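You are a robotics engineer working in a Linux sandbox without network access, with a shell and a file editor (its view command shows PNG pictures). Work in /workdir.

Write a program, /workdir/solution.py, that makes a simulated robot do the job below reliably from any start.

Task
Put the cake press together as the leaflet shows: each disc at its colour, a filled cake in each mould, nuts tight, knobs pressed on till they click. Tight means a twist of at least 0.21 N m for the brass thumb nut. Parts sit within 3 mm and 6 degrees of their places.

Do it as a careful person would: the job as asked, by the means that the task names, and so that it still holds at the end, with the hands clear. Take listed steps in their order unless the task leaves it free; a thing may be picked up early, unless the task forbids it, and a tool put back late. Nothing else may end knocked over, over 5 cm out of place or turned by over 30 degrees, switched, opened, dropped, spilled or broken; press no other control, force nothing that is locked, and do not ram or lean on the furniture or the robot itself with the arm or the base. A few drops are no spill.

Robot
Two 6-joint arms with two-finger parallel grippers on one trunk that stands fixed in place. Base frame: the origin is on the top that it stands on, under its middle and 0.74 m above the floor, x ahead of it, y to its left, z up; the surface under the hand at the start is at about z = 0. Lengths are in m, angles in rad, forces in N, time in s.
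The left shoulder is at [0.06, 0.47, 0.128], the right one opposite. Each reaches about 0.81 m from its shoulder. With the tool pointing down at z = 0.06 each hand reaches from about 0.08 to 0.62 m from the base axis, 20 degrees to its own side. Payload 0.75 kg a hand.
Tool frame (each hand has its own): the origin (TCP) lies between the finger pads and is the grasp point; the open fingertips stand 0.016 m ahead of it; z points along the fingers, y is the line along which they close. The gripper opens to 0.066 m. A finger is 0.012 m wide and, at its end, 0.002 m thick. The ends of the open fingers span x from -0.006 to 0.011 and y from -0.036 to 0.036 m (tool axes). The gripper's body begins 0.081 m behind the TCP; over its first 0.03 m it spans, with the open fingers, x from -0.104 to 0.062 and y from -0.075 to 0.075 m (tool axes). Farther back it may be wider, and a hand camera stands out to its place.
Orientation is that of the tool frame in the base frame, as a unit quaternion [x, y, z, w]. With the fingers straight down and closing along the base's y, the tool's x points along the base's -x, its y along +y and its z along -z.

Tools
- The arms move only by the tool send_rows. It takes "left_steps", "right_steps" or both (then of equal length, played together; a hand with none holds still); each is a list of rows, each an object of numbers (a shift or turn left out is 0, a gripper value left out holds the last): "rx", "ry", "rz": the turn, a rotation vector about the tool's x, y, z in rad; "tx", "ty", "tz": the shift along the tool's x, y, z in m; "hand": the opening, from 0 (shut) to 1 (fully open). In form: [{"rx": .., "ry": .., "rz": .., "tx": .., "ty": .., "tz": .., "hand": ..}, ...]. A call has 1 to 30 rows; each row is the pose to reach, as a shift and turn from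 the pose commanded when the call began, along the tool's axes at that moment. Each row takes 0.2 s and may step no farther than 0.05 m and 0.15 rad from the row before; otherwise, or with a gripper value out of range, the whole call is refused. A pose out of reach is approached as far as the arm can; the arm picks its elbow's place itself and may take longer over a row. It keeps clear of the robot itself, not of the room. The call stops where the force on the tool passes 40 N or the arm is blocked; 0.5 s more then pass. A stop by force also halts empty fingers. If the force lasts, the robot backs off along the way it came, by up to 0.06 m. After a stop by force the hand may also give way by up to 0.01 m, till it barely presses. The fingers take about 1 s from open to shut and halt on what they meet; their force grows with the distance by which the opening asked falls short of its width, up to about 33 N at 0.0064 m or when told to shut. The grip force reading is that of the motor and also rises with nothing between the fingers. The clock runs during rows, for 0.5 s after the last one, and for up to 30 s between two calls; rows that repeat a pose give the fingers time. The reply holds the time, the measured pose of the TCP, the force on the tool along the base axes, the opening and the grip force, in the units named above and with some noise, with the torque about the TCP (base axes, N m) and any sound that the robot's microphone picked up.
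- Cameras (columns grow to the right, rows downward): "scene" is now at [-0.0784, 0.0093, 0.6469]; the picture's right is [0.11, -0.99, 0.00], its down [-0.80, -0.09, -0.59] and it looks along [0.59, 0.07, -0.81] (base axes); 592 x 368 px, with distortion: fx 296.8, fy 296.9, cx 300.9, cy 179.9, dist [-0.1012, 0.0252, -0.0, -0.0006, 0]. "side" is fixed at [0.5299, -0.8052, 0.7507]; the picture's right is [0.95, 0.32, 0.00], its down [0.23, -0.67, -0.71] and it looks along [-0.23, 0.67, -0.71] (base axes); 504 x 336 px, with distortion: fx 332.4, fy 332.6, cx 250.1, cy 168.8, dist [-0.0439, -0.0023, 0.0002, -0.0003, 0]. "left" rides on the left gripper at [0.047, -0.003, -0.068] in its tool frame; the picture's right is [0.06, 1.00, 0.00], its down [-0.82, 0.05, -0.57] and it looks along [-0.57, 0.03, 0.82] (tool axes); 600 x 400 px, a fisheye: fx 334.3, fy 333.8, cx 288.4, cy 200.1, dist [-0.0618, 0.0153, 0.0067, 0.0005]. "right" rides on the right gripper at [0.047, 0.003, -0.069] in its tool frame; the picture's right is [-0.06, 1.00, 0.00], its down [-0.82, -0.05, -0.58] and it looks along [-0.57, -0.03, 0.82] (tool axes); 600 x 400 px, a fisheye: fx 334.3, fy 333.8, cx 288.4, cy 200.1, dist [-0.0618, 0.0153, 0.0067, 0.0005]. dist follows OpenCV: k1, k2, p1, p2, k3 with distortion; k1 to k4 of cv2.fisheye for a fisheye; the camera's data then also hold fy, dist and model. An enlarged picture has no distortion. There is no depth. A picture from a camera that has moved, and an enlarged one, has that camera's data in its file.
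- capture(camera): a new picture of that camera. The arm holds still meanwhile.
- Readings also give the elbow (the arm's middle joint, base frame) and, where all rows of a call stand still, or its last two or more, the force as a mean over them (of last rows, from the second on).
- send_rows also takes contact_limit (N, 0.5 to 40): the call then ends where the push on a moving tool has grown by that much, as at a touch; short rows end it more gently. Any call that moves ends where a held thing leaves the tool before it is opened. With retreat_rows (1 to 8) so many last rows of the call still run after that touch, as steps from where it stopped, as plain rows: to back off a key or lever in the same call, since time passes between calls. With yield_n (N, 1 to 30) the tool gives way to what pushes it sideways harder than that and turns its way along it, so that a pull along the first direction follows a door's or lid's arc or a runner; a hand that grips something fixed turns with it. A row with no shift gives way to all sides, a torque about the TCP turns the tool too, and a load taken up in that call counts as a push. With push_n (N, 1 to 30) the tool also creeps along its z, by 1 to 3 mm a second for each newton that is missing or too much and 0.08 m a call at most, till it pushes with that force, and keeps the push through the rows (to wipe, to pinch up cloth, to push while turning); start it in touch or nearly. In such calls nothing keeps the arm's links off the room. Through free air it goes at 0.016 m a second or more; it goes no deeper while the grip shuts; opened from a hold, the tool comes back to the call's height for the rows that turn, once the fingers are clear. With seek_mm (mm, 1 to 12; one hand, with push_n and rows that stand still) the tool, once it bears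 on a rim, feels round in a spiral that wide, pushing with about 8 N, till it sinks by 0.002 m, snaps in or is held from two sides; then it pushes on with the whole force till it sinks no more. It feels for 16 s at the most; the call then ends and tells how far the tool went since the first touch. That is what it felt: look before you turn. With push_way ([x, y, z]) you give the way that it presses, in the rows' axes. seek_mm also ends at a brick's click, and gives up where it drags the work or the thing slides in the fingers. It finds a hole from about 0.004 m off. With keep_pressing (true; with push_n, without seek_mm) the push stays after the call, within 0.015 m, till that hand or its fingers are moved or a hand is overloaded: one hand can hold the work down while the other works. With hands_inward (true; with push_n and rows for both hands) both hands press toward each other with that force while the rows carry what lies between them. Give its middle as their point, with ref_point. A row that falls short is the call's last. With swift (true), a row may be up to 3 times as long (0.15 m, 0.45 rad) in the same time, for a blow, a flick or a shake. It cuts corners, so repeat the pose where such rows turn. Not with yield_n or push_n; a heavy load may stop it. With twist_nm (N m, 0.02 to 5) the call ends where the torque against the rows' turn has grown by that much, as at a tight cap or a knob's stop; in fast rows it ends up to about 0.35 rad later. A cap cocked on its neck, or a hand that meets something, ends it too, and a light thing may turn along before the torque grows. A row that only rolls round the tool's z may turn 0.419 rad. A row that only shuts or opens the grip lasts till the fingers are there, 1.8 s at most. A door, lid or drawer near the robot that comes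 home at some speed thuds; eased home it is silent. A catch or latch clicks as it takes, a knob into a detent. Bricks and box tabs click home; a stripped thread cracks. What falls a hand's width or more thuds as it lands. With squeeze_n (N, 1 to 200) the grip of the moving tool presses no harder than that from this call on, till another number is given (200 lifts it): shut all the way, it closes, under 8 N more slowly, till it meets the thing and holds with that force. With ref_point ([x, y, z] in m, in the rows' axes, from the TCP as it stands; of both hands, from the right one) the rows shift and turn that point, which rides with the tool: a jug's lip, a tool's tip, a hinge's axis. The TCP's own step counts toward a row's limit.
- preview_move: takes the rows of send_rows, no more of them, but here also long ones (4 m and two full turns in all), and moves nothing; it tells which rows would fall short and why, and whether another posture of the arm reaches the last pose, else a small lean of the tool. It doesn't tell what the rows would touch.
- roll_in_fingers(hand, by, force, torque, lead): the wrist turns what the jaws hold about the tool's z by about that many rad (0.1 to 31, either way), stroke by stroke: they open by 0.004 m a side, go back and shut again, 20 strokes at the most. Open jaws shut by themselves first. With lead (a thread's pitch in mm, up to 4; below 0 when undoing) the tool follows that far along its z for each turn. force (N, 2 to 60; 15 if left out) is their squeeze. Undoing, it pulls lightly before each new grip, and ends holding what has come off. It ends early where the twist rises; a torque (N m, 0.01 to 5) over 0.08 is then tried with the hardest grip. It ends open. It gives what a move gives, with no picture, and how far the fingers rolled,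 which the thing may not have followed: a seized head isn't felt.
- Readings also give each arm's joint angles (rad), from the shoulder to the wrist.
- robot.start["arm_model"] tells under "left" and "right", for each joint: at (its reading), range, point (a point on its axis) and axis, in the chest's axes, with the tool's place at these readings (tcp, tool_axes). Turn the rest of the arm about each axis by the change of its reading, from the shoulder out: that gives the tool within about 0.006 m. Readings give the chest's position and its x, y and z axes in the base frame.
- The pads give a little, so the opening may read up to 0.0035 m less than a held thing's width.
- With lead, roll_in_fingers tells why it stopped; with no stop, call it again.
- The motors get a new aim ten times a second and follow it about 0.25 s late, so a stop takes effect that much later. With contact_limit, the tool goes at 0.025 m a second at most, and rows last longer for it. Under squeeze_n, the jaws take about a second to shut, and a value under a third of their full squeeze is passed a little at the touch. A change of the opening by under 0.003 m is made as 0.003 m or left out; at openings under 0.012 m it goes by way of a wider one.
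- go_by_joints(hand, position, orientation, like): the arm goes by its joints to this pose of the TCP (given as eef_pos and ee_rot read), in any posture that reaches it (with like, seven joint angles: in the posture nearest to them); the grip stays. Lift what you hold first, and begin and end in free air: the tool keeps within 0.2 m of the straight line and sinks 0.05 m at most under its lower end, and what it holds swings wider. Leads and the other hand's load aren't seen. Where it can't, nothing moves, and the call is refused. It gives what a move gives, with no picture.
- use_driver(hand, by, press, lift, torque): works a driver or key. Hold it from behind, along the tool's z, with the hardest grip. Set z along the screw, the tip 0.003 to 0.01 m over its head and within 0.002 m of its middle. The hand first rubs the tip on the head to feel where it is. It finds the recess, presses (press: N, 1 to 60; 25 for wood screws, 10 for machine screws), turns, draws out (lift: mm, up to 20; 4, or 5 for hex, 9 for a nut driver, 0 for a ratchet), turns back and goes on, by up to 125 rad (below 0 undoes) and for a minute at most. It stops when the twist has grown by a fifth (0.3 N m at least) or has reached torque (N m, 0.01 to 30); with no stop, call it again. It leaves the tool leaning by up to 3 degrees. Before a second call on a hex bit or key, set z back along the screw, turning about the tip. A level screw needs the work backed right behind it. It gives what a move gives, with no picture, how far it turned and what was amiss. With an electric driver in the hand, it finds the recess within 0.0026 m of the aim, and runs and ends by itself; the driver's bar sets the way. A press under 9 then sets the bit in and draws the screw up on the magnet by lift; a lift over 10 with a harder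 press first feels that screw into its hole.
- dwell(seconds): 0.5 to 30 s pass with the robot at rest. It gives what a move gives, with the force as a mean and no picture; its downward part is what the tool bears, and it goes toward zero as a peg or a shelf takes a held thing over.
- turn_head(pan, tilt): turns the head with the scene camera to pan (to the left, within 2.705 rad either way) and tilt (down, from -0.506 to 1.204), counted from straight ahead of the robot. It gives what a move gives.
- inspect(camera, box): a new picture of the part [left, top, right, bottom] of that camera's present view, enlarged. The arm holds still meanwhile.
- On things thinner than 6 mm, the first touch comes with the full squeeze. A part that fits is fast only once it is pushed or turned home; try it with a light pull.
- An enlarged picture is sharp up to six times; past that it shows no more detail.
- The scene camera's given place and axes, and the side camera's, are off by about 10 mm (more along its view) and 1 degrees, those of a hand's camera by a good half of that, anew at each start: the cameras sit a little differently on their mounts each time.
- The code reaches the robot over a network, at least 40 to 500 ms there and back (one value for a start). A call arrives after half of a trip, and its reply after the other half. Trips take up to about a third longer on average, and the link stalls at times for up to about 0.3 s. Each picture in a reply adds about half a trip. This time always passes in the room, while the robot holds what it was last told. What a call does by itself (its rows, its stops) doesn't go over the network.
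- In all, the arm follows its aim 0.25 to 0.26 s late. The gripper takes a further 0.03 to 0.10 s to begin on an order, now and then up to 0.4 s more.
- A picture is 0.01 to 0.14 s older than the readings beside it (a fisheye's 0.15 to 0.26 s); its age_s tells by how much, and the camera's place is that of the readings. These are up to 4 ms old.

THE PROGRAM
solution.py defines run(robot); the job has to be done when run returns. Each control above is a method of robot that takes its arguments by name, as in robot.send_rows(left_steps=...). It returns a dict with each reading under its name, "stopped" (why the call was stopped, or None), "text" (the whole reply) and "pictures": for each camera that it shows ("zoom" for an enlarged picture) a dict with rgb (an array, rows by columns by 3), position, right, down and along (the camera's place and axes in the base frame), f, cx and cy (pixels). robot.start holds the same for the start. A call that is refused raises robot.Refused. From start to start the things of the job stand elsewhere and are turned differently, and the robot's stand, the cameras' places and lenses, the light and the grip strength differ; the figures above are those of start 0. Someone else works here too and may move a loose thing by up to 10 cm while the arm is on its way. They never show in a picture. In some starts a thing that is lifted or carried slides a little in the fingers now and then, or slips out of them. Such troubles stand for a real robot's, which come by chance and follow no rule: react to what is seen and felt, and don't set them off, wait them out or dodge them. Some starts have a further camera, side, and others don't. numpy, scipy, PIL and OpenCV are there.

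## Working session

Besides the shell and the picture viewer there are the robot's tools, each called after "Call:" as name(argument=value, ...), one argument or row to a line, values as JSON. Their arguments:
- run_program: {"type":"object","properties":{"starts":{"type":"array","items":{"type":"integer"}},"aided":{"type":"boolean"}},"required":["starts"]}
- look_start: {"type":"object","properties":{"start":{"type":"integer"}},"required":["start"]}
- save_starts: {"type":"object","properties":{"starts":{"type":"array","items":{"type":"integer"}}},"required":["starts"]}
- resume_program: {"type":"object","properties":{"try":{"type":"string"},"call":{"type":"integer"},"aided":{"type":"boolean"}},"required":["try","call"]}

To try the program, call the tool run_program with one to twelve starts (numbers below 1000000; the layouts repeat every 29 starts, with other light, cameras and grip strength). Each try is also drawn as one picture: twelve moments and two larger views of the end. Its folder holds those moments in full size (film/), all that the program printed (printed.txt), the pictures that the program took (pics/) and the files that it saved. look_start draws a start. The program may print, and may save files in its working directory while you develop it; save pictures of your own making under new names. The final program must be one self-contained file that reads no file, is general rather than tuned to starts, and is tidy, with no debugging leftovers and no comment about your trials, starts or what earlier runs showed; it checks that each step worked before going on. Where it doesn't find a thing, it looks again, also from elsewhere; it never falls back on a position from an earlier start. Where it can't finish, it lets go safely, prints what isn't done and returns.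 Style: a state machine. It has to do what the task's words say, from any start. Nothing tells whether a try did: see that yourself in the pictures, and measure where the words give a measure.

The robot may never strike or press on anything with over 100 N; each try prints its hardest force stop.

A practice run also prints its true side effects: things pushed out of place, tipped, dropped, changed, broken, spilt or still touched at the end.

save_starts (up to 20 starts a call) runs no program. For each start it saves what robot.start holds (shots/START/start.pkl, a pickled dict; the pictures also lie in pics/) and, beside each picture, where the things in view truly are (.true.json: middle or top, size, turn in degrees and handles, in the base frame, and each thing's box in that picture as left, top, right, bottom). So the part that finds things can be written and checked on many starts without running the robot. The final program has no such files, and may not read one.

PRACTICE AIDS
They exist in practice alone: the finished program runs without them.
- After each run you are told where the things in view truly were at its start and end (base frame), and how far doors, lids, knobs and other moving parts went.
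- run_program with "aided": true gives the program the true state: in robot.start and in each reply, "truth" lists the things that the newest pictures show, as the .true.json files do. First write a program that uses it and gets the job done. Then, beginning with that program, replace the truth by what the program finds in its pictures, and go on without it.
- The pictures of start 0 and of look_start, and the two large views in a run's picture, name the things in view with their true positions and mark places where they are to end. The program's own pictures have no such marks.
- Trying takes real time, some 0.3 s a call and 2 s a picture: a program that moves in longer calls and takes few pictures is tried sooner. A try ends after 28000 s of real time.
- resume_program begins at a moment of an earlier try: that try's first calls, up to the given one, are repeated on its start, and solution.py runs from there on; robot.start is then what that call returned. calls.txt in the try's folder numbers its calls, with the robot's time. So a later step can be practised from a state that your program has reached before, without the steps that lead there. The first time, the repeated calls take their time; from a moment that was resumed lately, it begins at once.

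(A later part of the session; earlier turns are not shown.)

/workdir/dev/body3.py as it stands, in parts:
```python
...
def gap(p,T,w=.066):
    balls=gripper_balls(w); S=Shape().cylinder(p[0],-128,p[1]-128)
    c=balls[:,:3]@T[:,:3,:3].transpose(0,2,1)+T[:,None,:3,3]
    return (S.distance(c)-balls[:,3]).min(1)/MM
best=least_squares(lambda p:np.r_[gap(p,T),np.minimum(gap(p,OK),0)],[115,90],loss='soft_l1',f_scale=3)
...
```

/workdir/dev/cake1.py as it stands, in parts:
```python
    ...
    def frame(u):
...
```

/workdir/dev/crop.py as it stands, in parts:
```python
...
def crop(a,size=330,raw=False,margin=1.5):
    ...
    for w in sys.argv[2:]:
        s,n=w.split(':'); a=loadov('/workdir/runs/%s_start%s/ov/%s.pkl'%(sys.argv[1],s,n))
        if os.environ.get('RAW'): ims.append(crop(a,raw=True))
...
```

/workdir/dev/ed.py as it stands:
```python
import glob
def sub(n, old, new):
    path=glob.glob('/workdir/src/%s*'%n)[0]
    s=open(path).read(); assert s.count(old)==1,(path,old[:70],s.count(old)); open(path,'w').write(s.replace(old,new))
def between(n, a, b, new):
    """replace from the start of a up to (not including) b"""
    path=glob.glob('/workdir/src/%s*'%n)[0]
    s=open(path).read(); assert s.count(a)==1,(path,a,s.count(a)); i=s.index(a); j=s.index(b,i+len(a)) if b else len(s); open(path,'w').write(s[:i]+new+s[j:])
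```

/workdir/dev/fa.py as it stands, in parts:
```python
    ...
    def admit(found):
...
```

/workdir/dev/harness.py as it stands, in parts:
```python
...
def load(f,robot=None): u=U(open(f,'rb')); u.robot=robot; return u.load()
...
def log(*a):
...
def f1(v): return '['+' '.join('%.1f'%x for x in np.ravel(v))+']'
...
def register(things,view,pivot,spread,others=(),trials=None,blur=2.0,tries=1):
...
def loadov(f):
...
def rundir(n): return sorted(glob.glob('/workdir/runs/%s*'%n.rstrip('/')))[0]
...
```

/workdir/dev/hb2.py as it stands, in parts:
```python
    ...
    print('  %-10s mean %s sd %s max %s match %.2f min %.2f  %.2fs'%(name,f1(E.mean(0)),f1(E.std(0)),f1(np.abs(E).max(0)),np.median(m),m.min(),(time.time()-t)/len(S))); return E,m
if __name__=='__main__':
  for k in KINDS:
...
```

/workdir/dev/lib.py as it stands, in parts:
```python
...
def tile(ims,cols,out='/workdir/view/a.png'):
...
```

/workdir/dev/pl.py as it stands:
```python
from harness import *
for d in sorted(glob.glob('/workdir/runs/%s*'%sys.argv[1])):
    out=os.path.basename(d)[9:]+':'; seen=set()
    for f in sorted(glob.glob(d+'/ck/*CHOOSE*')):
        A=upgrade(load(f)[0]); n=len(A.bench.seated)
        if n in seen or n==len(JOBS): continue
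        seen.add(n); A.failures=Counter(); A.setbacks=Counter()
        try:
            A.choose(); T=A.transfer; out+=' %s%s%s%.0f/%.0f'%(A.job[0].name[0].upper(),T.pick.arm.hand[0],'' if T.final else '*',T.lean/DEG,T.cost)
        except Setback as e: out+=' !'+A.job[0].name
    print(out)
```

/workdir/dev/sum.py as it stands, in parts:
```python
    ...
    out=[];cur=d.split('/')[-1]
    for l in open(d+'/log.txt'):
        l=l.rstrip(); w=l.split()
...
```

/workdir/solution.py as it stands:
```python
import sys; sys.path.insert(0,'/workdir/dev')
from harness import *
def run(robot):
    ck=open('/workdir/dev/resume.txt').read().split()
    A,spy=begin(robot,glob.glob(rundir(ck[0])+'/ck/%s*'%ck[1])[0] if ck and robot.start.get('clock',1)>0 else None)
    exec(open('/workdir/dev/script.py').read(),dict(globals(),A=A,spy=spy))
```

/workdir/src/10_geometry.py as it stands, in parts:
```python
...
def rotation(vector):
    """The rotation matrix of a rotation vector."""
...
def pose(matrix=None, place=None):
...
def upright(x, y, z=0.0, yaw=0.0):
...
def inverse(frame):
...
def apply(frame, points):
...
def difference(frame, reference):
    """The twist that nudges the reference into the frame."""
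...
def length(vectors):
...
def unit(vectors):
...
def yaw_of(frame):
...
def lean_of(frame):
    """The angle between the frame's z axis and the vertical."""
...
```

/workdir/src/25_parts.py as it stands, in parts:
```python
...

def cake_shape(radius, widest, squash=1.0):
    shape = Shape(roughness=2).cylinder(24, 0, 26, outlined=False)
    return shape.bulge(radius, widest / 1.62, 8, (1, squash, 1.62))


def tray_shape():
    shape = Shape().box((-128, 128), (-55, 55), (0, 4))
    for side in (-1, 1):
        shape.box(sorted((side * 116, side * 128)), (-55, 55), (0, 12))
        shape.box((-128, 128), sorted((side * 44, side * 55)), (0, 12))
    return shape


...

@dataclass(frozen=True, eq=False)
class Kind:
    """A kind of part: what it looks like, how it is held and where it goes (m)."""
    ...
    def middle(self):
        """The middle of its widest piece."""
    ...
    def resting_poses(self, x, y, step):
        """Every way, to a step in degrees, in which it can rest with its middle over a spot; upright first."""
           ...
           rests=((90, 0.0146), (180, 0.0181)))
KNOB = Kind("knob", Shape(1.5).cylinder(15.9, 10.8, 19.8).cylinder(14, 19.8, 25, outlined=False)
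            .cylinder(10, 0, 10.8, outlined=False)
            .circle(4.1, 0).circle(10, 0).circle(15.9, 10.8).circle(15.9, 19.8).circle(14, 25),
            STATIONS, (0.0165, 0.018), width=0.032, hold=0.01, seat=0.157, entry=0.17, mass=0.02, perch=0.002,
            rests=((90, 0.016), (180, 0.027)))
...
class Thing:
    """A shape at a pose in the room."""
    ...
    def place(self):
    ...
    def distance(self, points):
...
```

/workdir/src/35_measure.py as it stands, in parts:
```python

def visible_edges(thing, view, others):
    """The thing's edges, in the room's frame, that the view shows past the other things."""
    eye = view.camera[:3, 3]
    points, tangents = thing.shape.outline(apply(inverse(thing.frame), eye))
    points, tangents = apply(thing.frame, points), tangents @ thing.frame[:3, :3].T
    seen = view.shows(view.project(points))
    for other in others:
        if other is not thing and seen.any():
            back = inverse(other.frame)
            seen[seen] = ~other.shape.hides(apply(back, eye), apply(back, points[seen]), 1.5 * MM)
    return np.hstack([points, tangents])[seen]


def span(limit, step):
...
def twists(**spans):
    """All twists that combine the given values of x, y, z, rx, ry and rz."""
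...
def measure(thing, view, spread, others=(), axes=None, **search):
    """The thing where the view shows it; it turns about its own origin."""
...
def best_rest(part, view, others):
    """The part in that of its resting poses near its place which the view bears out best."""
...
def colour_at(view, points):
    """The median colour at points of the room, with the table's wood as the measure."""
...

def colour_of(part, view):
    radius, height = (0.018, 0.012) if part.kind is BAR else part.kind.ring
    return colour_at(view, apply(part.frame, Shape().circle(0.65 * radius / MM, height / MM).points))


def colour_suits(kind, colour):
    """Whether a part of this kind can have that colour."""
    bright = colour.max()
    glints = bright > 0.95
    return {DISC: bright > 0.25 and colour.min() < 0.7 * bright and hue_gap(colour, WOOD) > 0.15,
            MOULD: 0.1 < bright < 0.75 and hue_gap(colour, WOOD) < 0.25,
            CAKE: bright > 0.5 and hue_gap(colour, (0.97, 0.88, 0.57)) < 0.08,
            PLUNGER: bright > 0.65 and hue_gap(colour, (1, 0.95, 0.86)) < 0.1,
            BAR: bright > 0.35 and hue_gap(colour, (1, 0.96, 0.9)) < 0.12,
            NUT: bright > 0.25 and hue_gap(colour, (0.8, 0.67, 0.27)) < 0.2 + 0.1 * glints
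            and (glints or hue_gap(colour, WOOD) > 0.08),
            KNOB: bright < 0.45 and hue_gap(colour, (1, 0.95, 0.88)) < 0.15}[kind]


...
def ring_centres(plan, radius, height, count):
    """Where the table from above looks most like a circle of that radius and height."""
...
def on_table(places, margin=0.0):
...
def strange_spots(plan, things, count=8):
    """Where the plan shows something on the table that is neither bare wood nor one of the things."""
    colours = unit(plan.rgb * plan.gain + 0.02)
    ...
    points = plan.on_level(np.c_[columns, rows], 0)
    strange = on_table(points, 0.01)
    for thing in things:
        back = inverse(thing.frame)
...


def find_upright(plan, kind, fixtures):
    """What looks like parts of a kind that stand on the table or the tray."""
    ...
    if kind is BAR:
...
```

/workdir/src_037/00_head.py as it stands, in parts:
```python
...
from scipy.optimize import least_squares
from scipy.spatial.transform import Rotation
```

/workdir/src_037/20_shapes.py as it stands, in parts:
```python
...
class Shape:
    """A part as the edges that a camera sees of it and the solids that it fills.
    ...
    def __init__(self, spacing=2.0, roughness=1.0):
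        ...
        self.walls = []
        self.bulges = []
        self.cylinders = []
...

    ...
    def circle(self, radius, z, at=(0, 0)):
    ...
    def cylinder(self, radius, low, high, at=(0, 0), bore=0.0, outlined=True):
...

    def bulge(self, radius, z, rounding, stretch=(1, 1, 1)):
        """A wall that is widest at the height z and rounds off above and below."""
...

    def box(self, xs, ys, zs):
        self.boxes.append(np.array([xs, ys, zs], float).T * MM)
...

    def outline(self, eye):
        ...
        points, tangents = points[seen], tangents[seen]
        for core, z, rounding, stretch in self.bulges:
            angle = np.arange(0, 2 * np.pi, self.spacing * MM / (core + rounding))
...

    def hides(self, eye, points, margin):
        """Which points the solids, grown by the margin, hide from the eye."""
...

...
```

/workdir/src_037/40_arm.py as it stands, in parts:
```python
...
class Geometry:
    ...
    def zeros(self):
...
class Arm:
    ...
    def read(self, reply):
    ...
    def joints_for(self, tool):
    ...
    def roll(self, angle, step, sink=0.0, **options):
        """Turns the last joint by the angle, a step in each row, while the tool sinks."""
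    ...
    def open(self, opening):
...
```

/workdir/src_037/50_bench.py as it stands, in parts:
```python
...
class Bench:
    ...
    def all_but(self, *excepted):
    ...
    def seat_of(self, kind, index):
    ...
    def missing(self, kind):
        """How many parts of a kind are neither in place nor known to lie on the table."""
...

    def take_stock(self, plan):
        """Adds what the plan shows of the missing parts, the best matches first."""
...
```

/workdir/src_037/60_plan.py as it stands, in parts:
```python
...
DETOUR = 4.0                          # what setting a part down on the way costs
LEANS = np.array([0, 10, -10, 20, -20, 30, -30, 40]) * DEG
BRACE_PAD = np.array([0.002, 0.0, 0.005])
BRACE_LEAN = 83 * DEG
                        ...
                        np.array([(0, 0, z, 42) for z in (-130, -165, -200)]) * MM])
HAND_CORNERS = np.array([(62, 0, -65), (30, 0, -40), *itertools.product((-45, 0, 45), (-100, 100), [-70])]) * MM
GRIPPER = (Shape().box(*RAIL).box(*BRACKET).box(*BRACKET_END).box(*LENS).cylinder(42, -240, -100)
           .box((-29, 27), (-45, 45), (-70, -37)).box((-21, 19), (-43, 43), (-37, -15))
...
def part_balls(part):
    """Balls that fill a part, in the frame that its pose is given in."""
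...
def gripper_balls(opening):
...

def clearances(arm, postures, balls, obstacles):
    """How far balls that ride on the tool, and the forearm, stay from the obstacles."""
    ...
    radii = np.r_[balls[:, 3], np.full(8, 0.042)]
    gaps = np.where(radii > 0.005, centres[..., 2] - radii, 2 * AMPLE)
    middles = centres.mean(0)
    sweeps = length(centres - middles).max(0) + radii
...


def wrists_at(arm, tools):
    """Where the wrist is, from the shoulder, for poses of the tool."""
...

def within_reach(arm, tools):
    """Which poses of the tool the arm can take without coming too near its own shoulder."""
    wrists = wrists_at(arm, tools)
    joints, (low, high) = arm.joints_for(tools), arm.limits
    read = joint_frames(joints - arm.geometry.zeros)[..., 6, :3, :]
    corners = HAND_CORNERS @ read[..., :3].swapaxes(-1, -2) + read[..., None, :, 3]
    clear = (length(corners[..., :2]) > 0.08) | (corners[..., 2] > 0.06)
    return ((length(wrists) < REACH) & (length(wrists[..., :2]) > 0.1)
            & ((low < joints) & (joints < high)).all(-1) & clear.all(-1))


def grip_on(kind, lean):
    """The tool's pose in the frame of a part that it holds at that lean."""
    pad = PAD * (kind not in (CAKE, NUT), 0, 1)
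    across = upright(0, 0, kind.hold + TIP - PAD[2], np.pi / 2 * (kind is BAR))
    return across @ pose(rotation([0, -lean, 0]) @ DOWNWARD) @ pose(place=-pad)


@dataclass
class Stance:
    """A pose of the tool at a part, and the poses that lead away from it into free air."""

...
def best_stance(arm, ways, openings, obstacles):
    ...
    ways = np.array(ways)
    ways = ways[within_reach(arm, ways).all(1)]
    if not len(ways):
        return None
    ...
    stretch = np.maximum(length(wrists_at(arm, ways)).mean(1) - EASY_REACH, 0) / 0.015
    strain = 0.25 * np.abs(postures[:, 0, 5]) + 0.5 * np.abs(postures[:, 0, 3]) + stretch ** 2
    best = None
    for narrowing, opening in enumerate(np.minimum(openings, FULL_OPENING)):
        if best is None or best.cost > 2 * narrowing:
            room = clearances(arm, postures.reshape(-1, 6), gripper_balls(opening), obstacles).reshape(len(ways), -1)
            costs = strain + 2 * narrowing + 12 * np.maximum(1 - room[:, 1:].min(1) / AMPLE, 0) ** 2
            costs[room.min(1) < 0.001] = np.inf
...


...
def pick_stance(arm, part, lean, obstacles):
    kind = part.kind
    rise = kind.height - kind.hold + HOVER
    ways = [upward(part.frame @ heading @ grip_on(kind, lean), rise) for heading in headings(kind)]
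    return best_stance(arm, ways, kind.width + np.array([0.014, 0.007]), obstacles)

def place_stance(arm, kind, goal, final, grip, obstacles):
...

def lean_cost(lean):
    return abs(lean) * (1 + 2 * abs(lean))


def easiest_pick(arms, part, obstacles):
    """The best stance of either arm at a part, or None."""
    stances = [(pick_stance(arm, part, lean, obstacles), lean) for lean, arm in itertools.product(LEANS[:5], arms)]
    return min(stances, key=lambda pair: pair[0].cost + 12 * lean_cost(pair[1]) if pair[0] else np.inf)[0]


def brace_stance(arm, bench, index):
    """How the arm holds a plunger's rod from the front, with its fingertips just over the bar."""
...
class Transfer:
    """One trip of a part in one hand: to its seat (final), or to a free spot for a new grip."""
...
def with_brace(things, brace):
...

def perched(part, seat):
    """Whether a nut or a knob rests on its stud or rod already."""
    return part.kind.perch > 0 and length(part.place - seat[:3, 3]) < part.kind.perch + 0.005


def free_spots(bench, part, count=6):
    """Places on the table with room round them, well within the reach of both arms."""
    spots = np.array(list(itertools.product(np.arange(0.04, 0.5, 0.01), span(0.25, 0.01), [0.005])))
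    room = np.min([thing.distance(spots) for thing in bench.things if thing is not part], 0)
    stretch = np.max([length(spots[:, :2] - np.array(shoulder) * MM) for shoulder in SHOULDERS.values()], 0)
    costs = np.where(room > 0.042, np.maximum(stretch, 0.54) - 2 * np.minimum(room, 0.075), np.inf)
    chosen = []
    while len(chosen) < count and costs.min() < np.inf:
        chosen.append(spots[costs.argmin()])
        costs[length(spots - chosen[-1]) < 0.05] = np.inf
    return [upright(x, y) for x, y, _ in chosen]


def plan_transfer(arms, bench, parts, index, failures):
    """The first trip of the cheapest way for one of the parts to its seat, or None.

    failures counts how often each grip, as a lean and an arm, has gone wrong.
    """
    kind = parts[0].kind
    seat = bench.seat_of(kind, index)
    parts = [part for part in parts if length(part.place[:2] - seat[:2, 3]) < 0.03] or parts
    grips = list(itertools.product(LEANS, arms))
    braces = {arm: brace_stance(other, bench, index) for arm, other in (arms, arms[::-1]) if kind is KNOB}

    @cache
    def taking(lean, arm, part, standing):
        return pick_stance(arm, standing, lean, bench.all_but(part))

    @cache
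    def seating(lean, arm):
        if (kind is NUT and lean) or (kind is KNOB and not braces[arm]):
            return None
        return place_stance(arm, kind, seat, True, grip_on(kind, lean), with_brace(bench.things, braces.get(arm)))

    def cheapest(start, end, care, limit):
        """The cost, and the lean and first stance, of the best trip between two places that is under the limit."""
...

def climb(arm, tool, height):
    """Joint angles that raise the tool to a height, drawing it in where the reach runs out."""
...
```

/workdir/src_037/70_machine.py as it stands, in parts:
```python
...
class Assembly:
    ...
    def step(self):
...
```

```bash
cd /workdir/dev; cat > e1.py <<'E'
from ed import *
sub('20','self.bulges = []','self.skin = None')
between('20','    def bulge(','    def box(','''    def turned(self, radii, heights, squash=1.0):
        """A smooth, rounded body of this profile, which shows no edge but its silhouette."""
        angle = np.arange(0, 360, 3)[:, None] * DEG
        rings = np.broadcast_arrays(radii * np.cos(angle), radii * np.sin(angle) * squash, heights)
        self.skin = np.stack(rings, -1).reshape(-1, 3) * MM
        return self

''')
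between('20','        for core, z, rounding, stretch in self.bulges:','    def hides(','''        if self.skin is not None:
            points, tangents = map(np.vstack, zip((points, tangents), self.silhouette(eye)))
        return points, tangents

    def silhouette(self, eye):
        """Evenly spaced points round the smooth body as seen from the eye, and the tangents there."""
        sight = self.skin.mean(0) - eye
        across = np.linalg.svd(sight[None])[2][1:]
        flat = (self.skin - eye) @ across.T * (sight @ sight / ((self.skin - eye) @ sight))[:, None] / MM
        rim = cv2.convexHull(np.float32(flat), returnPoints=False)[:, 0]
        rim = np.r_[rim, rim[0]]
        way = np.r_[0, np.cumsum(length(np.diff(flat[rim], axis=0)))]
        steps = np.linspace(0, way[-1], int(way[-1] / self.spacing), endpoint=False)
        points = np.array([np.interp(steps, way, values) for values in self.skin[rim].T]).T
        rays = unit(points - eye)
        return points, unit(np.roll(rays, -1, 0) - np.roll(rays, 1, 0))

''')
between('25','def cake_shape(','def tray_shape','''def cake_shape(radius, widest, squash=1.0):
    slope = np.arange(-90, 91, 10) * DEG
    shape = Shape(roughness=2).cylinder(24, 0, 26, outlined=False)
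    return shape.turned(radius - 8 + 8 * np.cos(slope), widest + 13 * np.sin(slope), squash)


''')
E
python e1.py; cat > kn.py <<'E'
from harness import *
spots,V=load(glob.glob('/workdir/runs/041*/views.pkl')[0])
def shape(p): return (Shape(1.5).cylinder(15.9,10.8,19.8,outlined=False).cylinder(14,19.8,25,outlined=False).cylinder(10,0,10.8,outlined=False).circle(4.1,0)
    .turned(np.array([p[0],p[1],p[1],p[2],p[3],0]),np.array([0,p[4],p[5],p[6],p[7],27])))
p0=np.array([10,16,14,8,10.8,19.8,25,26.5]); S=shape(p0); items=[]
for i in range(3):
    for v in (V[i],V[7+2*i],V[8+2*i]):
        t=best_rest(Thing(S,upright(*spots[i]),KNOB),v,[]); print(i,f1(apply(t.frame,KNOB.middle)*1000),'%.0f %.0f %.2f'%(lean_of(t.frame)/DEG,yaw_of(t.frame)/DEG,t.match)); items.append((t,v))
import re
for run in ('037_start11','037_start25','037_start26'):
    for n in re.findall(r'ov(\d+) find_part knob',open(rundir(run)+'/log.txt').read())[1::2]:
        a=loadov(rundir(run)+'/ov/%s.pkl'%n); t=measure(replace(a[0][0],shape=S),a[1],(.01,.01,0,0,0,0),trials=a[5]); print('%.2f'%t.match,end=' '); items.append((t,a[1]))
print()
from crop import crop
tile([crop(([t],v,t.frame,np.zeros(6),[],None,2,1),220) for t,v in items],6)
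E
python kn.py
```

```text
0 [224.3 255.0 11.7] 180 0 0.63
0 [223.9 254.7 11.7] 180 0 0.58
0 [223.7 254.8 11.7] 180 0 0.54
1 [71.2 233.6 15.3] 0 0 0.72
1 [72.8 235.8 11.7] 180 0 0.59
1 [72.6 235.7 11.7] 180 -0 0.65
2 [226.0 100.5 16.0] 90 122 0.58
2 [226.4 100.9 16.0] 90 128 0.71
2 [226.4 100.7 16.0] 90 126 0.63
0.49 0.77 0.53 0.55 0.45 0.58 0.62 0.55 0.54 0.55 0.50 0.58 
```

View /workdir/view/a.png

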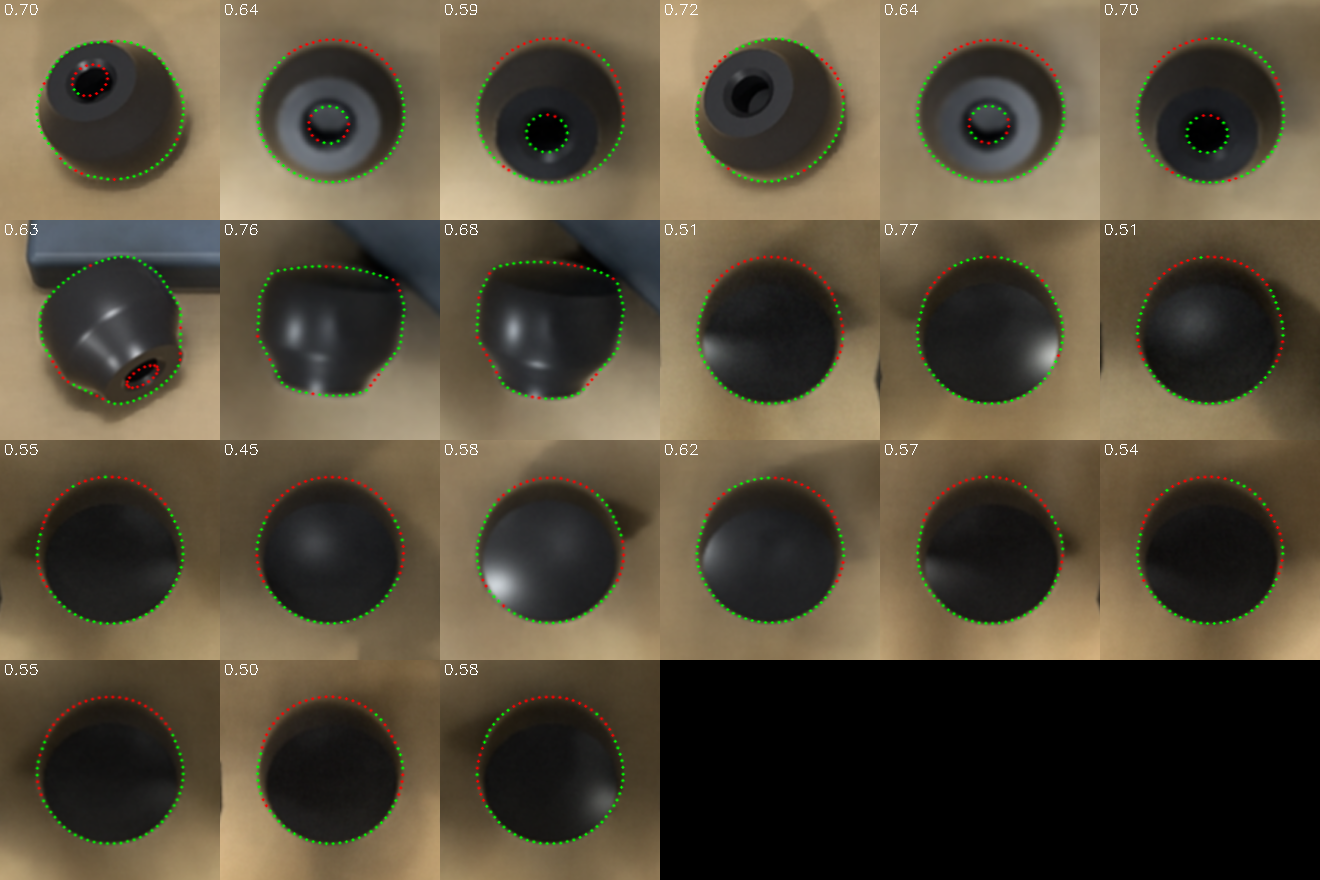

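```bash
cd /workdir/dev
cat > kn.py <<'E'
from harness import *
import re
spots,V=load(glob.glob('/workdir/runs/041*/views.pkl')[0])
def shape(p,rough=1): return (Shape(1.5,rough).cylinder(15.9,10.8,19.8,outlined=False).cylinder(p[2],19.8,p[6],outlined=False).cylinder(p[0],0,10.8,outlined=False).circle(p[3],0).circle(p[0],0).circle(p[2],p[6])
    .turned(np.array([p[0],p[1],p[1],p[2],8]),np.array([0,p[4],p[5],p[6],p[7]])))
p=np.array([10,15.5,14,4.1,10.8,19.8,25,26.5]); S=shape(p); items=[]
for i in range(3):
    for v in (V[i],V[7+2*i],V[8+2*i]):
        P=KNOB.resting_poses(*spots[i],5); t=measure(Thing(S,P[-1] if i<2 else P[1+25],KNOB),v,(.01,.01,0,0,0,0),trials=twists(x=span(.003,.0005),y=span(.003,.0005))); items.append((t,v))
old=[]
for run in ('037_start11','037_start25','037_start26'):
    for n,m in re.findall(r'ov(\d+) find_part knob m=(\S+)',open(rundir(run)+'/log.txt').read())[1::2]:
        a=loadov(rundir(run)+'/ov/%s.pkl'%n); t=measure(replace(a[0][0],shape=S),a[1],(.01,.01,0,0,0,0),trials=a[5]); items.append((t,a[1])); old.append(m)
print('old',*old)
def ms(p,r=1): S=shape(p,r); return np.array([measure(replace(t,shape=S),v,(.01,.01,0,0,0,.1*(abs(t.frame[2,2])<.5))).match for t,v in items])
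if __name__=='__main__':
    best=ms(p).mean()
    for it in range(2):
        for k in range(8):
            for d in (-.6,.6,-.3,.3):
                q=p.copy(); q[k]+=d*(1+(k in(4,5))); m=ms(q).mean()
                if m>best+.001: best,p=m,q
        print(p,best)
    for r in (1,1.3):
        print(ms(p,r)); S=shape(p,r)
        for t,v in items:
            x,y,_=apply(t.frame,KNOB.middle); o=[]
            for rests in ((),KNOB.rests[:1],KNOB.rests[1:]):
                K=replace(KNOB,rests=rests); P=K.resting_poses(x,y,20)[bool(rests):]
                o.append(max(lib.register([Thing(S,f,KNOB)],v,upright(x,y),(.01,.01,0,0,0,.3*(len(P)>1)),[],twists(x=span(.004,.001),y=span(.004,.001)))[1] for f in P))
            print('%.0f'%(lean_of(t.frame)/DEG),np.array(o),end='; ')
        print()
E
python kn.py
```

```text
old 0.61 0.68 0.61 0.58 0.63 0.69 0.64 0.64 0.69 0.61 0.63 0.63
[10.3 15.5 14.   3.5 10.8 19.8 24.7 27.1] 0.8134072345540805
[10.3 15.5 14.   3.5 10.8 20.4 24.7 27.1] 0.815469617924146
[0.84 0.89 0.83 0.78 0.84 0.84 0.76 0.77 0.83 0.81 0.72 0.8  0.83 0.86 0.86 0.8  0.83 0.8  0.81 0.8  0.83]
180 [0.65 0.54 0.84]; 180 [0.68 0.47 0.89]; 180 [0.4  0.47 0.83]; 180 [0.56 0.54 0.78]; 180 [0.7  0.45 0.84]; 180 [0.41 0.48 0.84]; 90 [0.41 0.77 0.22]; 90 [0.42 0.78 0.29]; 90 [0.38 0.82 0.32]; 0 [0.8  0.43 0.34]; 0 [0.71 0.39 0.26]; 0 [0.79 0.45 0.3 ]; 0 [0.84 0.4  0.28]; 0 [0.85 0.36 0.31]; 0 [0.86 0.42 0.37]; 0 [0.8  0.42 0.3 ]; 0 [0.8  0.39 0.3 ]; 0 [0.72 0.42 0.22]; 0 [0.81 0.39 0.3 ]; 0 [0.68 0.43 0.33]; 0 [0.82 0.42 0.25]; 
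[0.88 0.87 0.84 0.86 0.87 0.86 0.79 0.79 0.85 0.85 0.8  0.89 0.89 0.89 0.89 0.82 0.89 0.89 0.86 0.86 0.9 ]
180 [0.68 0.55 0.88]; 180 [0.73 0.56 0.87]; 180 [0.46 0.48 0.84]; 180 [0.58 0.6  0.86]; 180 [0.72 0.55 0.87]; 180 [0.47 0.55 0.86]; 90 [0.47 0.78 0.23]; 90 [0.56 0.79 0.33]; 90 [0.43 0.85 0.36]; 0 [0.85 0.5  0.41]; 0 [0.79 0.45 0.31]; 0 [0.89 0.48 0.39]; 0 [0.87 0.46 0.35]; 0 [0.88 0.4  0.38]; 0 [0.89 0.47 0.4 ]; 0 [0.82 0.5  0.34]; 0 [0.85 0.5  0.36]; 0 [0.81 0.44 0.3 ]; 0 [0.86 0.44 0.32]; 0 [0.77 0.47 0.37]; 0 [0.87 0.52 0.32]; 
```

```bash
cd /workdir/dev; cat > e1.py <<'E'
from ed import *
between('25','KNOB = Kind(','            STATIONS, (0.0165','''KNOB = Kind("knob", knob_shape(),
''')
sub('25','def tray_shape','''def knob_shape():
    shape = Shape(1.5, roughness=1.2).turned((10.3, 15.5, 15.5, 14, 8), (0, 10.8, 20.2, 24.7, 27))
    for radius, low, high in ((15.9, 10.8, 20.2), (14, 20.2, 24.7), (10.3, 0, 10.8)):
        shape.cylinder(radius, low, high, outlined=False)
    return shape.circle(3.5, 0).circle(10.3, 0).circle(14, 24.7)


def tray_shape''')
E
python e1.py; cat > rg.py <<'E'
"""regression: rg.py RUN kind : old log match/twist against the present code"""
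from harness import *
import re
from collections import defaultdict
D=defaultdict(list)
for d in sorted(glob.glob('/workdir/runs/%s*'%sys.argv[1])):
    for n,fn,m,tw in re.findall(r'ov(\d+) (\w+) %s m=(\S+) \[(.*)\]'%sys.argv[2],open(d+'/log.txt').read()):
        a=loadov(d+'/ov/%s.pkl'%n)
        if fn=='part_in_fingers' and a[5] is not None and sys.argv[2]!='cake': continue
        mo,match,_=lib.register(*a); new=difference(inverse(a[2])@mo@a[2],np.eye(4))*1000
        D[fn+('' if fn!='part_in_fingers' else str(a[3][2]))].append((float(m),match,*(new-np.array(tw.split(),float))[:3],*new[:3]))
for k,v in D.items():
    v=np.array(v); print(k,len(v),'old',np.percentile(v[:,0],[0,10,50]),'new',np.percentile(v[:,1],[0,10,50]),'shift',np.median(v[:,2:5],0),abs(v[:,2:5]).max(0),'twist',np.median(v[:,5:],0),v[:,5:].std(0))
E
for k in knob nut cake; do echo $k; python rg.py 037 $k; done
```

```text
knob
find_part 36 old [0.   0.56 0.63] new [0.   0.79 0.86] shift [-0.02 -0.01  0.14] [0.38 0.45 0.57] twist [-0.08 -0.07 -0.05] [0.35 0.6  0.22]
part_in_fingers0 46 old [0.31 0.55 0.67] new [0.49 0.65 0.74] shift [-0.24  0.   -0.  ] [1.53 0.   0.  ] twist [-0.36  0.   -0.  ] [0.48 0.   0.  ]
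part_in_fingers0.005 46 old [0.54 0.61 0.68] new [0.77 0.82 0.89] shift [ 1.13 -0.03 -1.2 ] [1.45 0.11 1.53] twist [ 1.13 -0.01 -1.18] [0.62 0.06 0.96]
find_placed 31 old [0.56 0.64 0.71] new [0.7  0.79 0.82] shift [-0.14 -0.12  0.72] [0.72 0.7  1.51] twist [-0.14  0.05  1.92] [0.81 0.89 1.1 ]
nut
find_part 44 old [0.44 0.58 0.65] new [0.43 0.59 0.65] shift [ 0.   -0.01 -0.  ] [0.06 0.07 0.08] twist [-0.08  0.01 -0.07] [0.51 0.78 0.08]
part_in_fingers0 48 old [0.27 0.5  0.62] new [0.28 0.5  0.62] shift [-0. -0. -0.] [0.05 0.   0.  ] twist [-0.14 -0.   -0.  ] [0.24 0.   0.  ]
part_in_fingers0.005 48 old [0.29 0.5  0.61] new [0.29 0.5  0.6 ] shift [-0. -0. -0.] [0.12 0.05 0.2 ] twist [-0.12 -0.03 -0.01] [0.72 0.09 1.12]
regrip_nut 98 old [0.1  0.51 0.57] new [0.11 0.51 0.57] shift [0.   0.01 0.  ] [0.08 0.21 0.26] twist [-0.18  0.09 -1.08] [0.28 0.31 0.66]
find_placed 27 old [0.41 0.49 0.58] new [0.41 0.47 0.59] shift [-0.   -0.01  0.01] [0.07 0.09 0.21] twist [ 0.08 -0.06 -0.38] [0.55 3.25 0.6 ]
cake
find_part 54 old [0.59 0.77 0.84] new [0.61 0.78 0.85] shift [-0.04  0.   -0.02] [0.31 0.13 0.06] twist [-0.59  0.4   0.08] [0.84 1.24 0.06]
part_in_fingers0 79 old [0.45 0.59 0.76] new [0.46 0.58 0.75] shift [ 0.02 -0.   -0.  ] [0.3 0.  0. ] twist [ 0.13 -0.   -0.  ] [0.58 0.   0.  ]
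cake_in 106 old [0.3  0.39 0.64] new [0.32 0.38 0.62] shift [-0.   -0.01  0.  ] [3.16 2.06 0.  ] twist [-0.22 -0.41  0.  ] [1.3  1.61 0.  ]
```

```bash
cd /workdir/dev; cat > kn2.py <<'E'
from kn import *
H=[]
for d in sorted(glob.glob('/workdir/runs/037*')):
    for n in re.findall(r'ov(\d+) part_in_fingers knob',open(d+'/log.txt').read())[::6]:
        H.append(loadov(d+'/ov/%s.pkl'%n))
def hs(p,r=1):
    S=shape(p,r); o=[]
    for a in H:
        mo,m,_=lib.register([replace(a[0][0],shape=S)],*a[1:]); o.append((m,difference(inverse(a[2])@mo@a[2],np.eye(4))[0]*1000))
    return np.array(o)
p=np.array([10.3,15.8,14,3.5,10.8,20,25,27]); best=hs(p)[:,0].mean()
for it in range(2):
    for k in (1,2,4,5,6):
        for d in (-.4,.4,-.2,.2):
            q=p.copy(); q[k]+=d*(1+(k in(4,5))); m=hs(q)[:,0].mean()
            if m>best+.003: best,p=m,q
    print(p,best,hs(p,1.2).mean(0),ms(p,1.2).mean())
for p in ([10.3,15.8,14,3.5,10.8,20,25,27],[10.3,15.9,14,3.5,11,20,25,27]): print(hs(p,1.2).mean(0),ms(p,1.2).mean())
E
python kn2.py
```

```text
old 0.61 0.68 0.61 0.58 0.63 0.69 0.64 0.64 0.69 0.61 0.63 0.63
[10.3 16.  14.   3.5 10.8 20.  24.8 27. ] 0.8283210118049328 [ 0.84 -0.16] 0.7419771614710181
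[10.3 16.  14.   3.5 10.4 20.  24.8 27. ] 0.8324909637938461 [ 0.84 -0.17] 0.7322379691373823
[0.84 0.01] 0.7886206534167842
[0.83 0.  ] 0.7640320277134804
```

```bash
cd /workdir/dev; cat > e1.py <<'E'
from ed import *
sub('25','(10.3, 15.5, 15.5, 14, 8), (0, 10.8, 20.2, 24.7, 27)','(10.3, 15.8, 15.8, 14, 8), (0, 10.8, 20, 25, 27)')
sub('25','((15.9, 10.8, 20.2), (14, 20.2, 24.7), (10.3, 0, 10.8))','((15.9, 10.8, 20), (14, 20, 25), (10.3, 0, 10.8))')
sub('25','circle(14, 24.7)','circle(14, 25)')
sub('00','from scipy.spatial','from scipy.sparse.csgraph import dijkstra\nfrom scipy.spatial')
# measure
between('35','def colour_of(','def colour_suits','''def colour_of(part, view):
    radius, height = (0.018, 0.012) if part.kind is BAR else part.kind.ring
    if part.fallen:
        height = part.kind.middle[2]
    return colour_at(view, apply(part.frame, Shape().circle(0.65 * radius / MM, height / MM).points))


''')
sub('35','strange = on_table(points, 0.01)','strange = on_table(points + (0.02, 0, 0), 0.04)')
between('35','def find_upright(',None,'''def recognised(part, plan):
    """Whether the part's outline and colour are good enough for its kind. Notes its colour."""
    part.colour = colour_of(part, plan)
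    return part.match > 0.45 and colour_suits(part.kind, part.colour)


def find_upright(plan, kind, fixtures):
    """What looks like parts of a kind that stand on the table or the tray."""
    radius, height = kind.ring
    floor = TRAY_FLOOR if kind is CAKE else 0.0
    trials = twists(x=span(0.008, 0.002), y=span(0.008, 0.002))
    if kind is BAR:
        trials = twists(rz=span(np.pi / 2, 0.5 * DEG))
    found = []
    for x, y, _ in ring_centres(plan, radius, floor + height, 200):
        part = Thing(kind.shape, upright(x, y, floor), kind)
        known = any(other.match > SURE and other.distance(part.place + 0.006 * UP) < 0 for other in found)
        if not known and on_table(part.place) and colour_suits(kind, colour_of(part, plan)):
            part = measure(part, plan, (0.01, 0.01, 0, 0, 0, 3 * (kind is BAR)), fixtures, trials=trials, tries=3)
            if recognised(part, plan):
                found.append(part)
    return found


def find_strays(plan, kinds, things):
    """What looks like parts of these kinds, however they lie, where the known things don't explain the plan."""
    parts = [best_rest(Thing(kind.shape, upright(x, y), kind), plan, things)
             for x, y, _ in strange_spots(plan, things) for kind in kinds]
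    return [part for part in parts if recognised(part, plan)]
''')
sub('35','def visible_edges(','''SURE = 0.7   # a match that leaves no doubt about what is seen


def visible_edges(''')
between('50','    def take_stock(',None,'''    def admit(self, found):
        """Adds found parts that are missing and that stand apart from all else, the best matches first."""
        for part in sorted(found, key=lambda part: -part.match):
            core = apply(part.frame, part.kind.middle)
            free = all(thing.distance(core) > 0.008 for thing in self.things if thing.shape is not TRAY)
            if free and self.missing(part.kind):
                self.loose.append(part)

    def take_stock(self, plan):
        """Adds what the plan shows of the missing parts."""
        found = [part for kind in filter(self.missing, KINDS) for part in find_upright(plan, kind, self.fixtures)]
        self.admit(part for part in found if part.match > SURE)
        if not self.complete:
            self.admit(found + find_strays(plan, list(filter(self.missing, KINDS)), self.things))
''')
# planner
sub('60','''LEANS = np.array([0, 10, -10, 20, -20, 30, -30, 40]) * DEG
''','''LEANS = np.arange(-30, 41, 10) * DEG   # of the tool against a part's axis
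ALL_LEANS = np.arange(-170, 181, 10) * DEG
''')
between('60','HAND_CORNERS =','GRIPPER = ','''ARM_FOOT = Shape().cylinder(112, -128, -42)   # what the robot keeps its hand out of, from the shoulder
''')
sub('60','''    gaps = np.where(radii > 0.005, centres[..., 2] - radii, 2 * AMPLE)
''','''    heights = centres[..., 2] - radii
    gaps = np.where((radii > 0.005) | (heights < MM), heights, 2 * AMPLE)
''')
between('60','def within_reach(','@dataclass\nclass Stance','''def within_reach(arm, tools):
    """Which poses of the tool the arm can take."""
    wrists = wrists_at(arm, tools)
    joints, (low, high) = arm.joints_for(tools), arm.limits
    return (length(wrists) < REACH) & (length(wrists[..., :2]) > 0.1) & ((low < joints) & (joints < high)).all(-1)


def grip_on(kind, lean):
    """The tool's pose in the frame of a part that it holds at that lean."""
    pad, height = PAD * (kind not in (CAKE, NUT), 0, 1), kind.hold + TIP - PAD[2]
    if abs(lean) > np.pi / 2:
        height = min(height, kind.height - 0.008)
    across = upright(0, 0, height, np.pi / 2 * (kind is BAR))
    return across @ pose(rotation([0, -lean, 0]) @ DOWNWARD) @ pose(place=-pad)


def lean_cost(lean):
    return abs(lean) * (1 + 2 * abs(lean))


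''')
sub('60','''    ways = ways[within_reach(arm, ways).all(1)]
''','''    ways = ways[within_reach(arm, ways).all(1) & (ways[:, 0, 2, 2] < 0)]
''')
sub('60','''    strain = 0.25 * np.abs(postures[:, 0, 5]) + 0.5 * np.abs(postures[:, 0, 3]) + stretch ** 2
''','''    slant = np.arccos(np.minimum(-ways[:, 0, 2, 2], 1))
    strain = 0.25 * np.abs(postures[:, 0, 5]) + 0.5 * np.abs(postures[:, 0, 3]) + stretch ** 2 + 2.5 * lean_cost(slant)
''')
sub('60','''            room = clearances(arm, postures.reshape(-1, 6), gripper_balls(opening), obstacles).reshape(len(ways), -1)
''','''            joints, balls = postures.reshape(-1, 6), gripper_balls(opening)
            room = np.minimum(clearances(arm, joints - arm.geometry.zeros, balls, [Thing(ARM_FOOT, arm.base)], -1),
                              clearances(arm, joints, balls, obstacles)).reshape(len(ways), -1)
''')
sub('60','def clearances(arm, postures, balls, obstacles):','def clearances(arm, postures, balls, obstacles, floor=0):')
sub('60','heights = centres[..., 2] - radii\n','heights = centres[..., 2] - radii - floor\n')
sub('60','    rise = kind.height - kind.hold + HOVER\n','    rise = max(kind.height - kind.hold, part.fallen * kind.width / 2) + HOVER\n')
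between('60','''def lean_cost(lean):
    return abs(lean) * (1 + 2 * abs(lean))


def easiest_pick''','def brace_stance','''def easiest_pick(arms, part, obstacles):
    """The best stance of either arm at a part, or None."""
    stances = [(pick_stance(arm, part, lean, obstacles), lean) for lean, arm in itertools.product(LEANS, arms)]
    return min(stances, key=lambda pair: pair[0].cost + 10 * lean_cost(pair[1]) if pair[0] else np.inf)[0]


''')
between('60','def perched(','def climb(','''def perched(part, seat):
    """Whether a nut or a knob rests on its stud or rod already."""
    return part.kind.perch > 0 and not part.fallen and length(part.place - seat[:3, 3]) < part.kind.perch + 0.005


def free_spots(bench, part, arms, reach, wanted, count):
    """Places on the table with the wanted room round them, and about within that reach of the arms."""
    spots = np.array(list(itertools.product(np.arange(0.04, 0.6, 0.01), span(0.52, 0.01), [0.005])))
    room = np.min([thing.distance(spots) for thing in bench.all_but(part)], 0)
    stretch = np.max([length(spots[:, :2] - arm.shoulder[:2, 3]) for arm in arms], 0)
    costs = np.where(room > 0.042, np.maximum(stretch, reach) - 2 * np.minimum(room, wanted), np.inf)
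    chosen = []
    while len(chosen) < count and costs.min() < np.inf:
        chosen.append(spots[costs.argmin(), :2])
        costs[length(spots[:, :2] - chosen[-1]) < 0.7 * wanted] = np.inf
    return chosen


def stopovers(arms, bench, part):
    """Poses in which the part can be set down for a new grip: for the other arm, or to turn it up step by step."""
    frames = [upright(x, y) for x, y in free_spots(bench, part, arms, 0.54, 0.075, 6)]
    for arm in arms if part.fallen else ():
        for x, y in free_spots(bench, part, [arm], 0.33, 0.13, 2):
            frames += part.kind.resting_poses(x, y, 60)
    return [frame for frame in frames if all(
        thing.distance(part_balls(replace(part, frame=frame))[:, :3]).min() > 0.008 for thing in bench.all_but(part))]


def plan_transfer(arms, bench, parts, index, failures):
    """The first trip of the cheapest way for one of the parts to its seat, or None.

    failures counts how often each grip, as a lean and an arm, has gone wrong.
    """
    kind = parts[0].kind
    seat = bench.seat_of(kind, index)
    parts = [part for part in parts if length(part.place[:2] - seat[:2, 3]) < 0.03] or parts
    braces = {arm: brace_stance(other, bench, index) for arm, other in (arms, arms[::-1]) if kind is KNOB}

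    @cache
    def seating(lean, arm):
        if lean not in LEANS or (kind is NUT and lean) or (kind is KNOB and not braces[arm]):
            return None
        stance = place_stance(arm, kind, seat, True, grip_on(kind, lean), with_brace(bench.things, braces.get(arm)))
        return stance and replace(stance, cost=stance.cost + 7 * (kind is not CAKE) * lean_cost(lean))

    def first_trip(part, stops):
        frames = [part.frame, *stops, seat]
        grips = list(itertools.product(ALL_LEANS if part.fallen else LEANS, arms))
        stances = [[pick_stance(arm, replace(part, frame=frame), lean, bench.all_but(part)) for lean, arm in grips]
                   for frame in frames[:-1]] + [[seating(*grip) for grip in grips]]
        if perched(part, seat):
            stances[0] = stances[-1]
        costs = np.array([[stance.cost + failures[grip] if stance else np.inf for stance, grip in zip(row, grips)]
                          for row in stances])
        trips = costs[:, None] + costs + DETOUR
        (cost, *_), (stop, *_) = dijkstra(trips.min(-1), indices=len(stops) + 1, return_predecessors=True)
        if cost == np.inf:
            return None
        choice = trips[0, stop].argmin()
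        (lean, arm), final = grips[choice], frames[stop] is seat
        return Transfer(part, lean, stances[0][choice], frames[stop], final, cost - DETOUR,
                        braces.get(arm) if final else None)

    def cheapest(transfers):
        return min(filter(None, transfers), key=lambda transfer: transfer.cost, default=None)

    best = cheapest(first_trip(part, []) for part in parts)
    if kind in (CAKE, BAR) or (best and best.cost < DETOUR + 0.5):
        return best
    return cheapest(first_trip(part, stopovers(arms, bench, part)) for part in parts)


''')
E
python e1.py; python build.py /tmp/s.py; cp -r ../src /tmp/src_new; time python pl.py 037
```

```text
2144 lines
11: Dl-10/3 Dl0/0 Dl10/7 Ml0/0 Ml0/0 Ml*0/5 Cr0/1 Cr0/0 Cr0/0 Pr10/3 Pr0/0 Pr0/0 Br0/3 Nl0/0 Nr0/0 Kl0/0 Kr0/1 Kl*-10/6
15: Dl-10/3 Dl0/1 Dl*0/7 Ml0/0 Ml0/2 Ml*0/4 Cr10/1 Cr0/0 Cr0/0 Pr10/4 Pr0/0 Pr10/5 Br0/0 Nl0/2 Nr*-20/7
17: Dl-10/3 Dl0/1 Dl*0/7 Ml0/0 Ml0/2 Ml*0/4 Cr10/1 Cr0/0
20: Dl-10/3 Dl0/0 Dl0/2 Ml0/0 Ml0/0 Ml10/4 Cr30/7 Cr10/2 Cr0/0 Pr*0/4 Pr*0/4 Pr10/3 Br-20/9 Nl0/0 Nr0/0 !knob
22: Dl0/3 Dl0/1 Dl*0/7 Ml0/0 Ml0/2 Ml*0/4
23: Dl-10/3 Dl0/0 Dl10/3 Ml0/0 Ml0/0 Ml10/3 Cr20/3 Cr0/0 Cr0/0 Pr*0/4 Pr0/0 Pr0/0
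25: Dl-10/3 Dl0/0 Dl0/2 Ml0/0 Ml0/0 Ml0/0 Cr30/7 Cr10/2 Cr0/0 Pl0/0 Pl10/4 Pr0/0 Bl0/6 Nl0/0 Nr0/0 Kl0/0 Kl0/0 Kl10/5
26: Dl0/3 Dl0/0 Dl20/7 Ml0/0 Ml0/0 Ml*-10/6 Cr0/1 Cr0/0 Cr0/0 Pr10/3 Pr0/0 Pr0/0 Br0/0 Nr*0/4 Nr0/0 Kl0/0 Kl*0/4 Kl*0/4
27: Dl-10/3 Dl10/3 Dl*0/7 Ml0/0 Ml0/2 Ml*0/4 Cr10/1 Cr0/0 Cr0/0 Pr10/4 Pr0/0 Pr0/3 Br0/0 Nr*0/4 Nr0/0
28: Dl-10/3 Dl0/1 Dr10/3 Ml0/0 Ml0/1 Ml*0/4 Cr10/2 Cr0/0 Cr0/0 Pl10/3 Pr0/0 Pr10/3 Br0/2 Nr*0/4 Nr*-30/19 Kl0/0 Kl*0/6 Kl*0/5
real	3m21.303s
user	3m1.552s
sys	0m19.838s
```

```bash
cd /workdir/dev; python - <<'E'
s=open('body3.py').read()
s=s.replace("S=Shape().cylinder(p[0],-128,p[1]-128)","S=Shape().box((-p[0],p[0]),(-p[0]*.4142,p[0]*.4142),(-128,p[1]-128))").replace("(S.distance(c)-balls[:,3])","(np.min([Thing(S,upright(0,0,0,a*np.pi/4)).distance(c) for a in range(4)],0)-balls[:,3])")
open('body4.py','w').write(s)
E
python body4.py
```

```text
[107.  83.]
4.88941774312494 -14.901775115753138 22.8928590762176
('left', 1.2, 0.08, 165, -20) 22.9
('right', 1.57, 0.02, -15, -30) -14.9
('right', 1.57, 0.02, -45, 0) -14.6
('left', 1.2, 0.02, 165, -20) -13.4
('right', 1.05, 0.02, 15, -30) -13.1
('right', 0.5, 0.07, 15, -20) 12.0
('right', 1.8, 0.02, -15, -30) -12.0
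('right', 0.8, 0.02, 15, -30) -11.9
('right', 1.57, 0.02, -45, -10) -11.9
('right', 1.05, 0.02, 45, -10) -11.6
roll0 [-14.9   -6.51  -0.02   5.82  12.02]
037_start15 2 4 2 2 1 2 0 2 1 2 1 2
037_start28 -6 -7 -6 -7 5 5
024_start1 -5 -4 -6 -5 -5 -5 -4 -3 -6 -4 -4 -4 -5 -4 -4 -6 -6 -4 -4 -5 -5 -4
```

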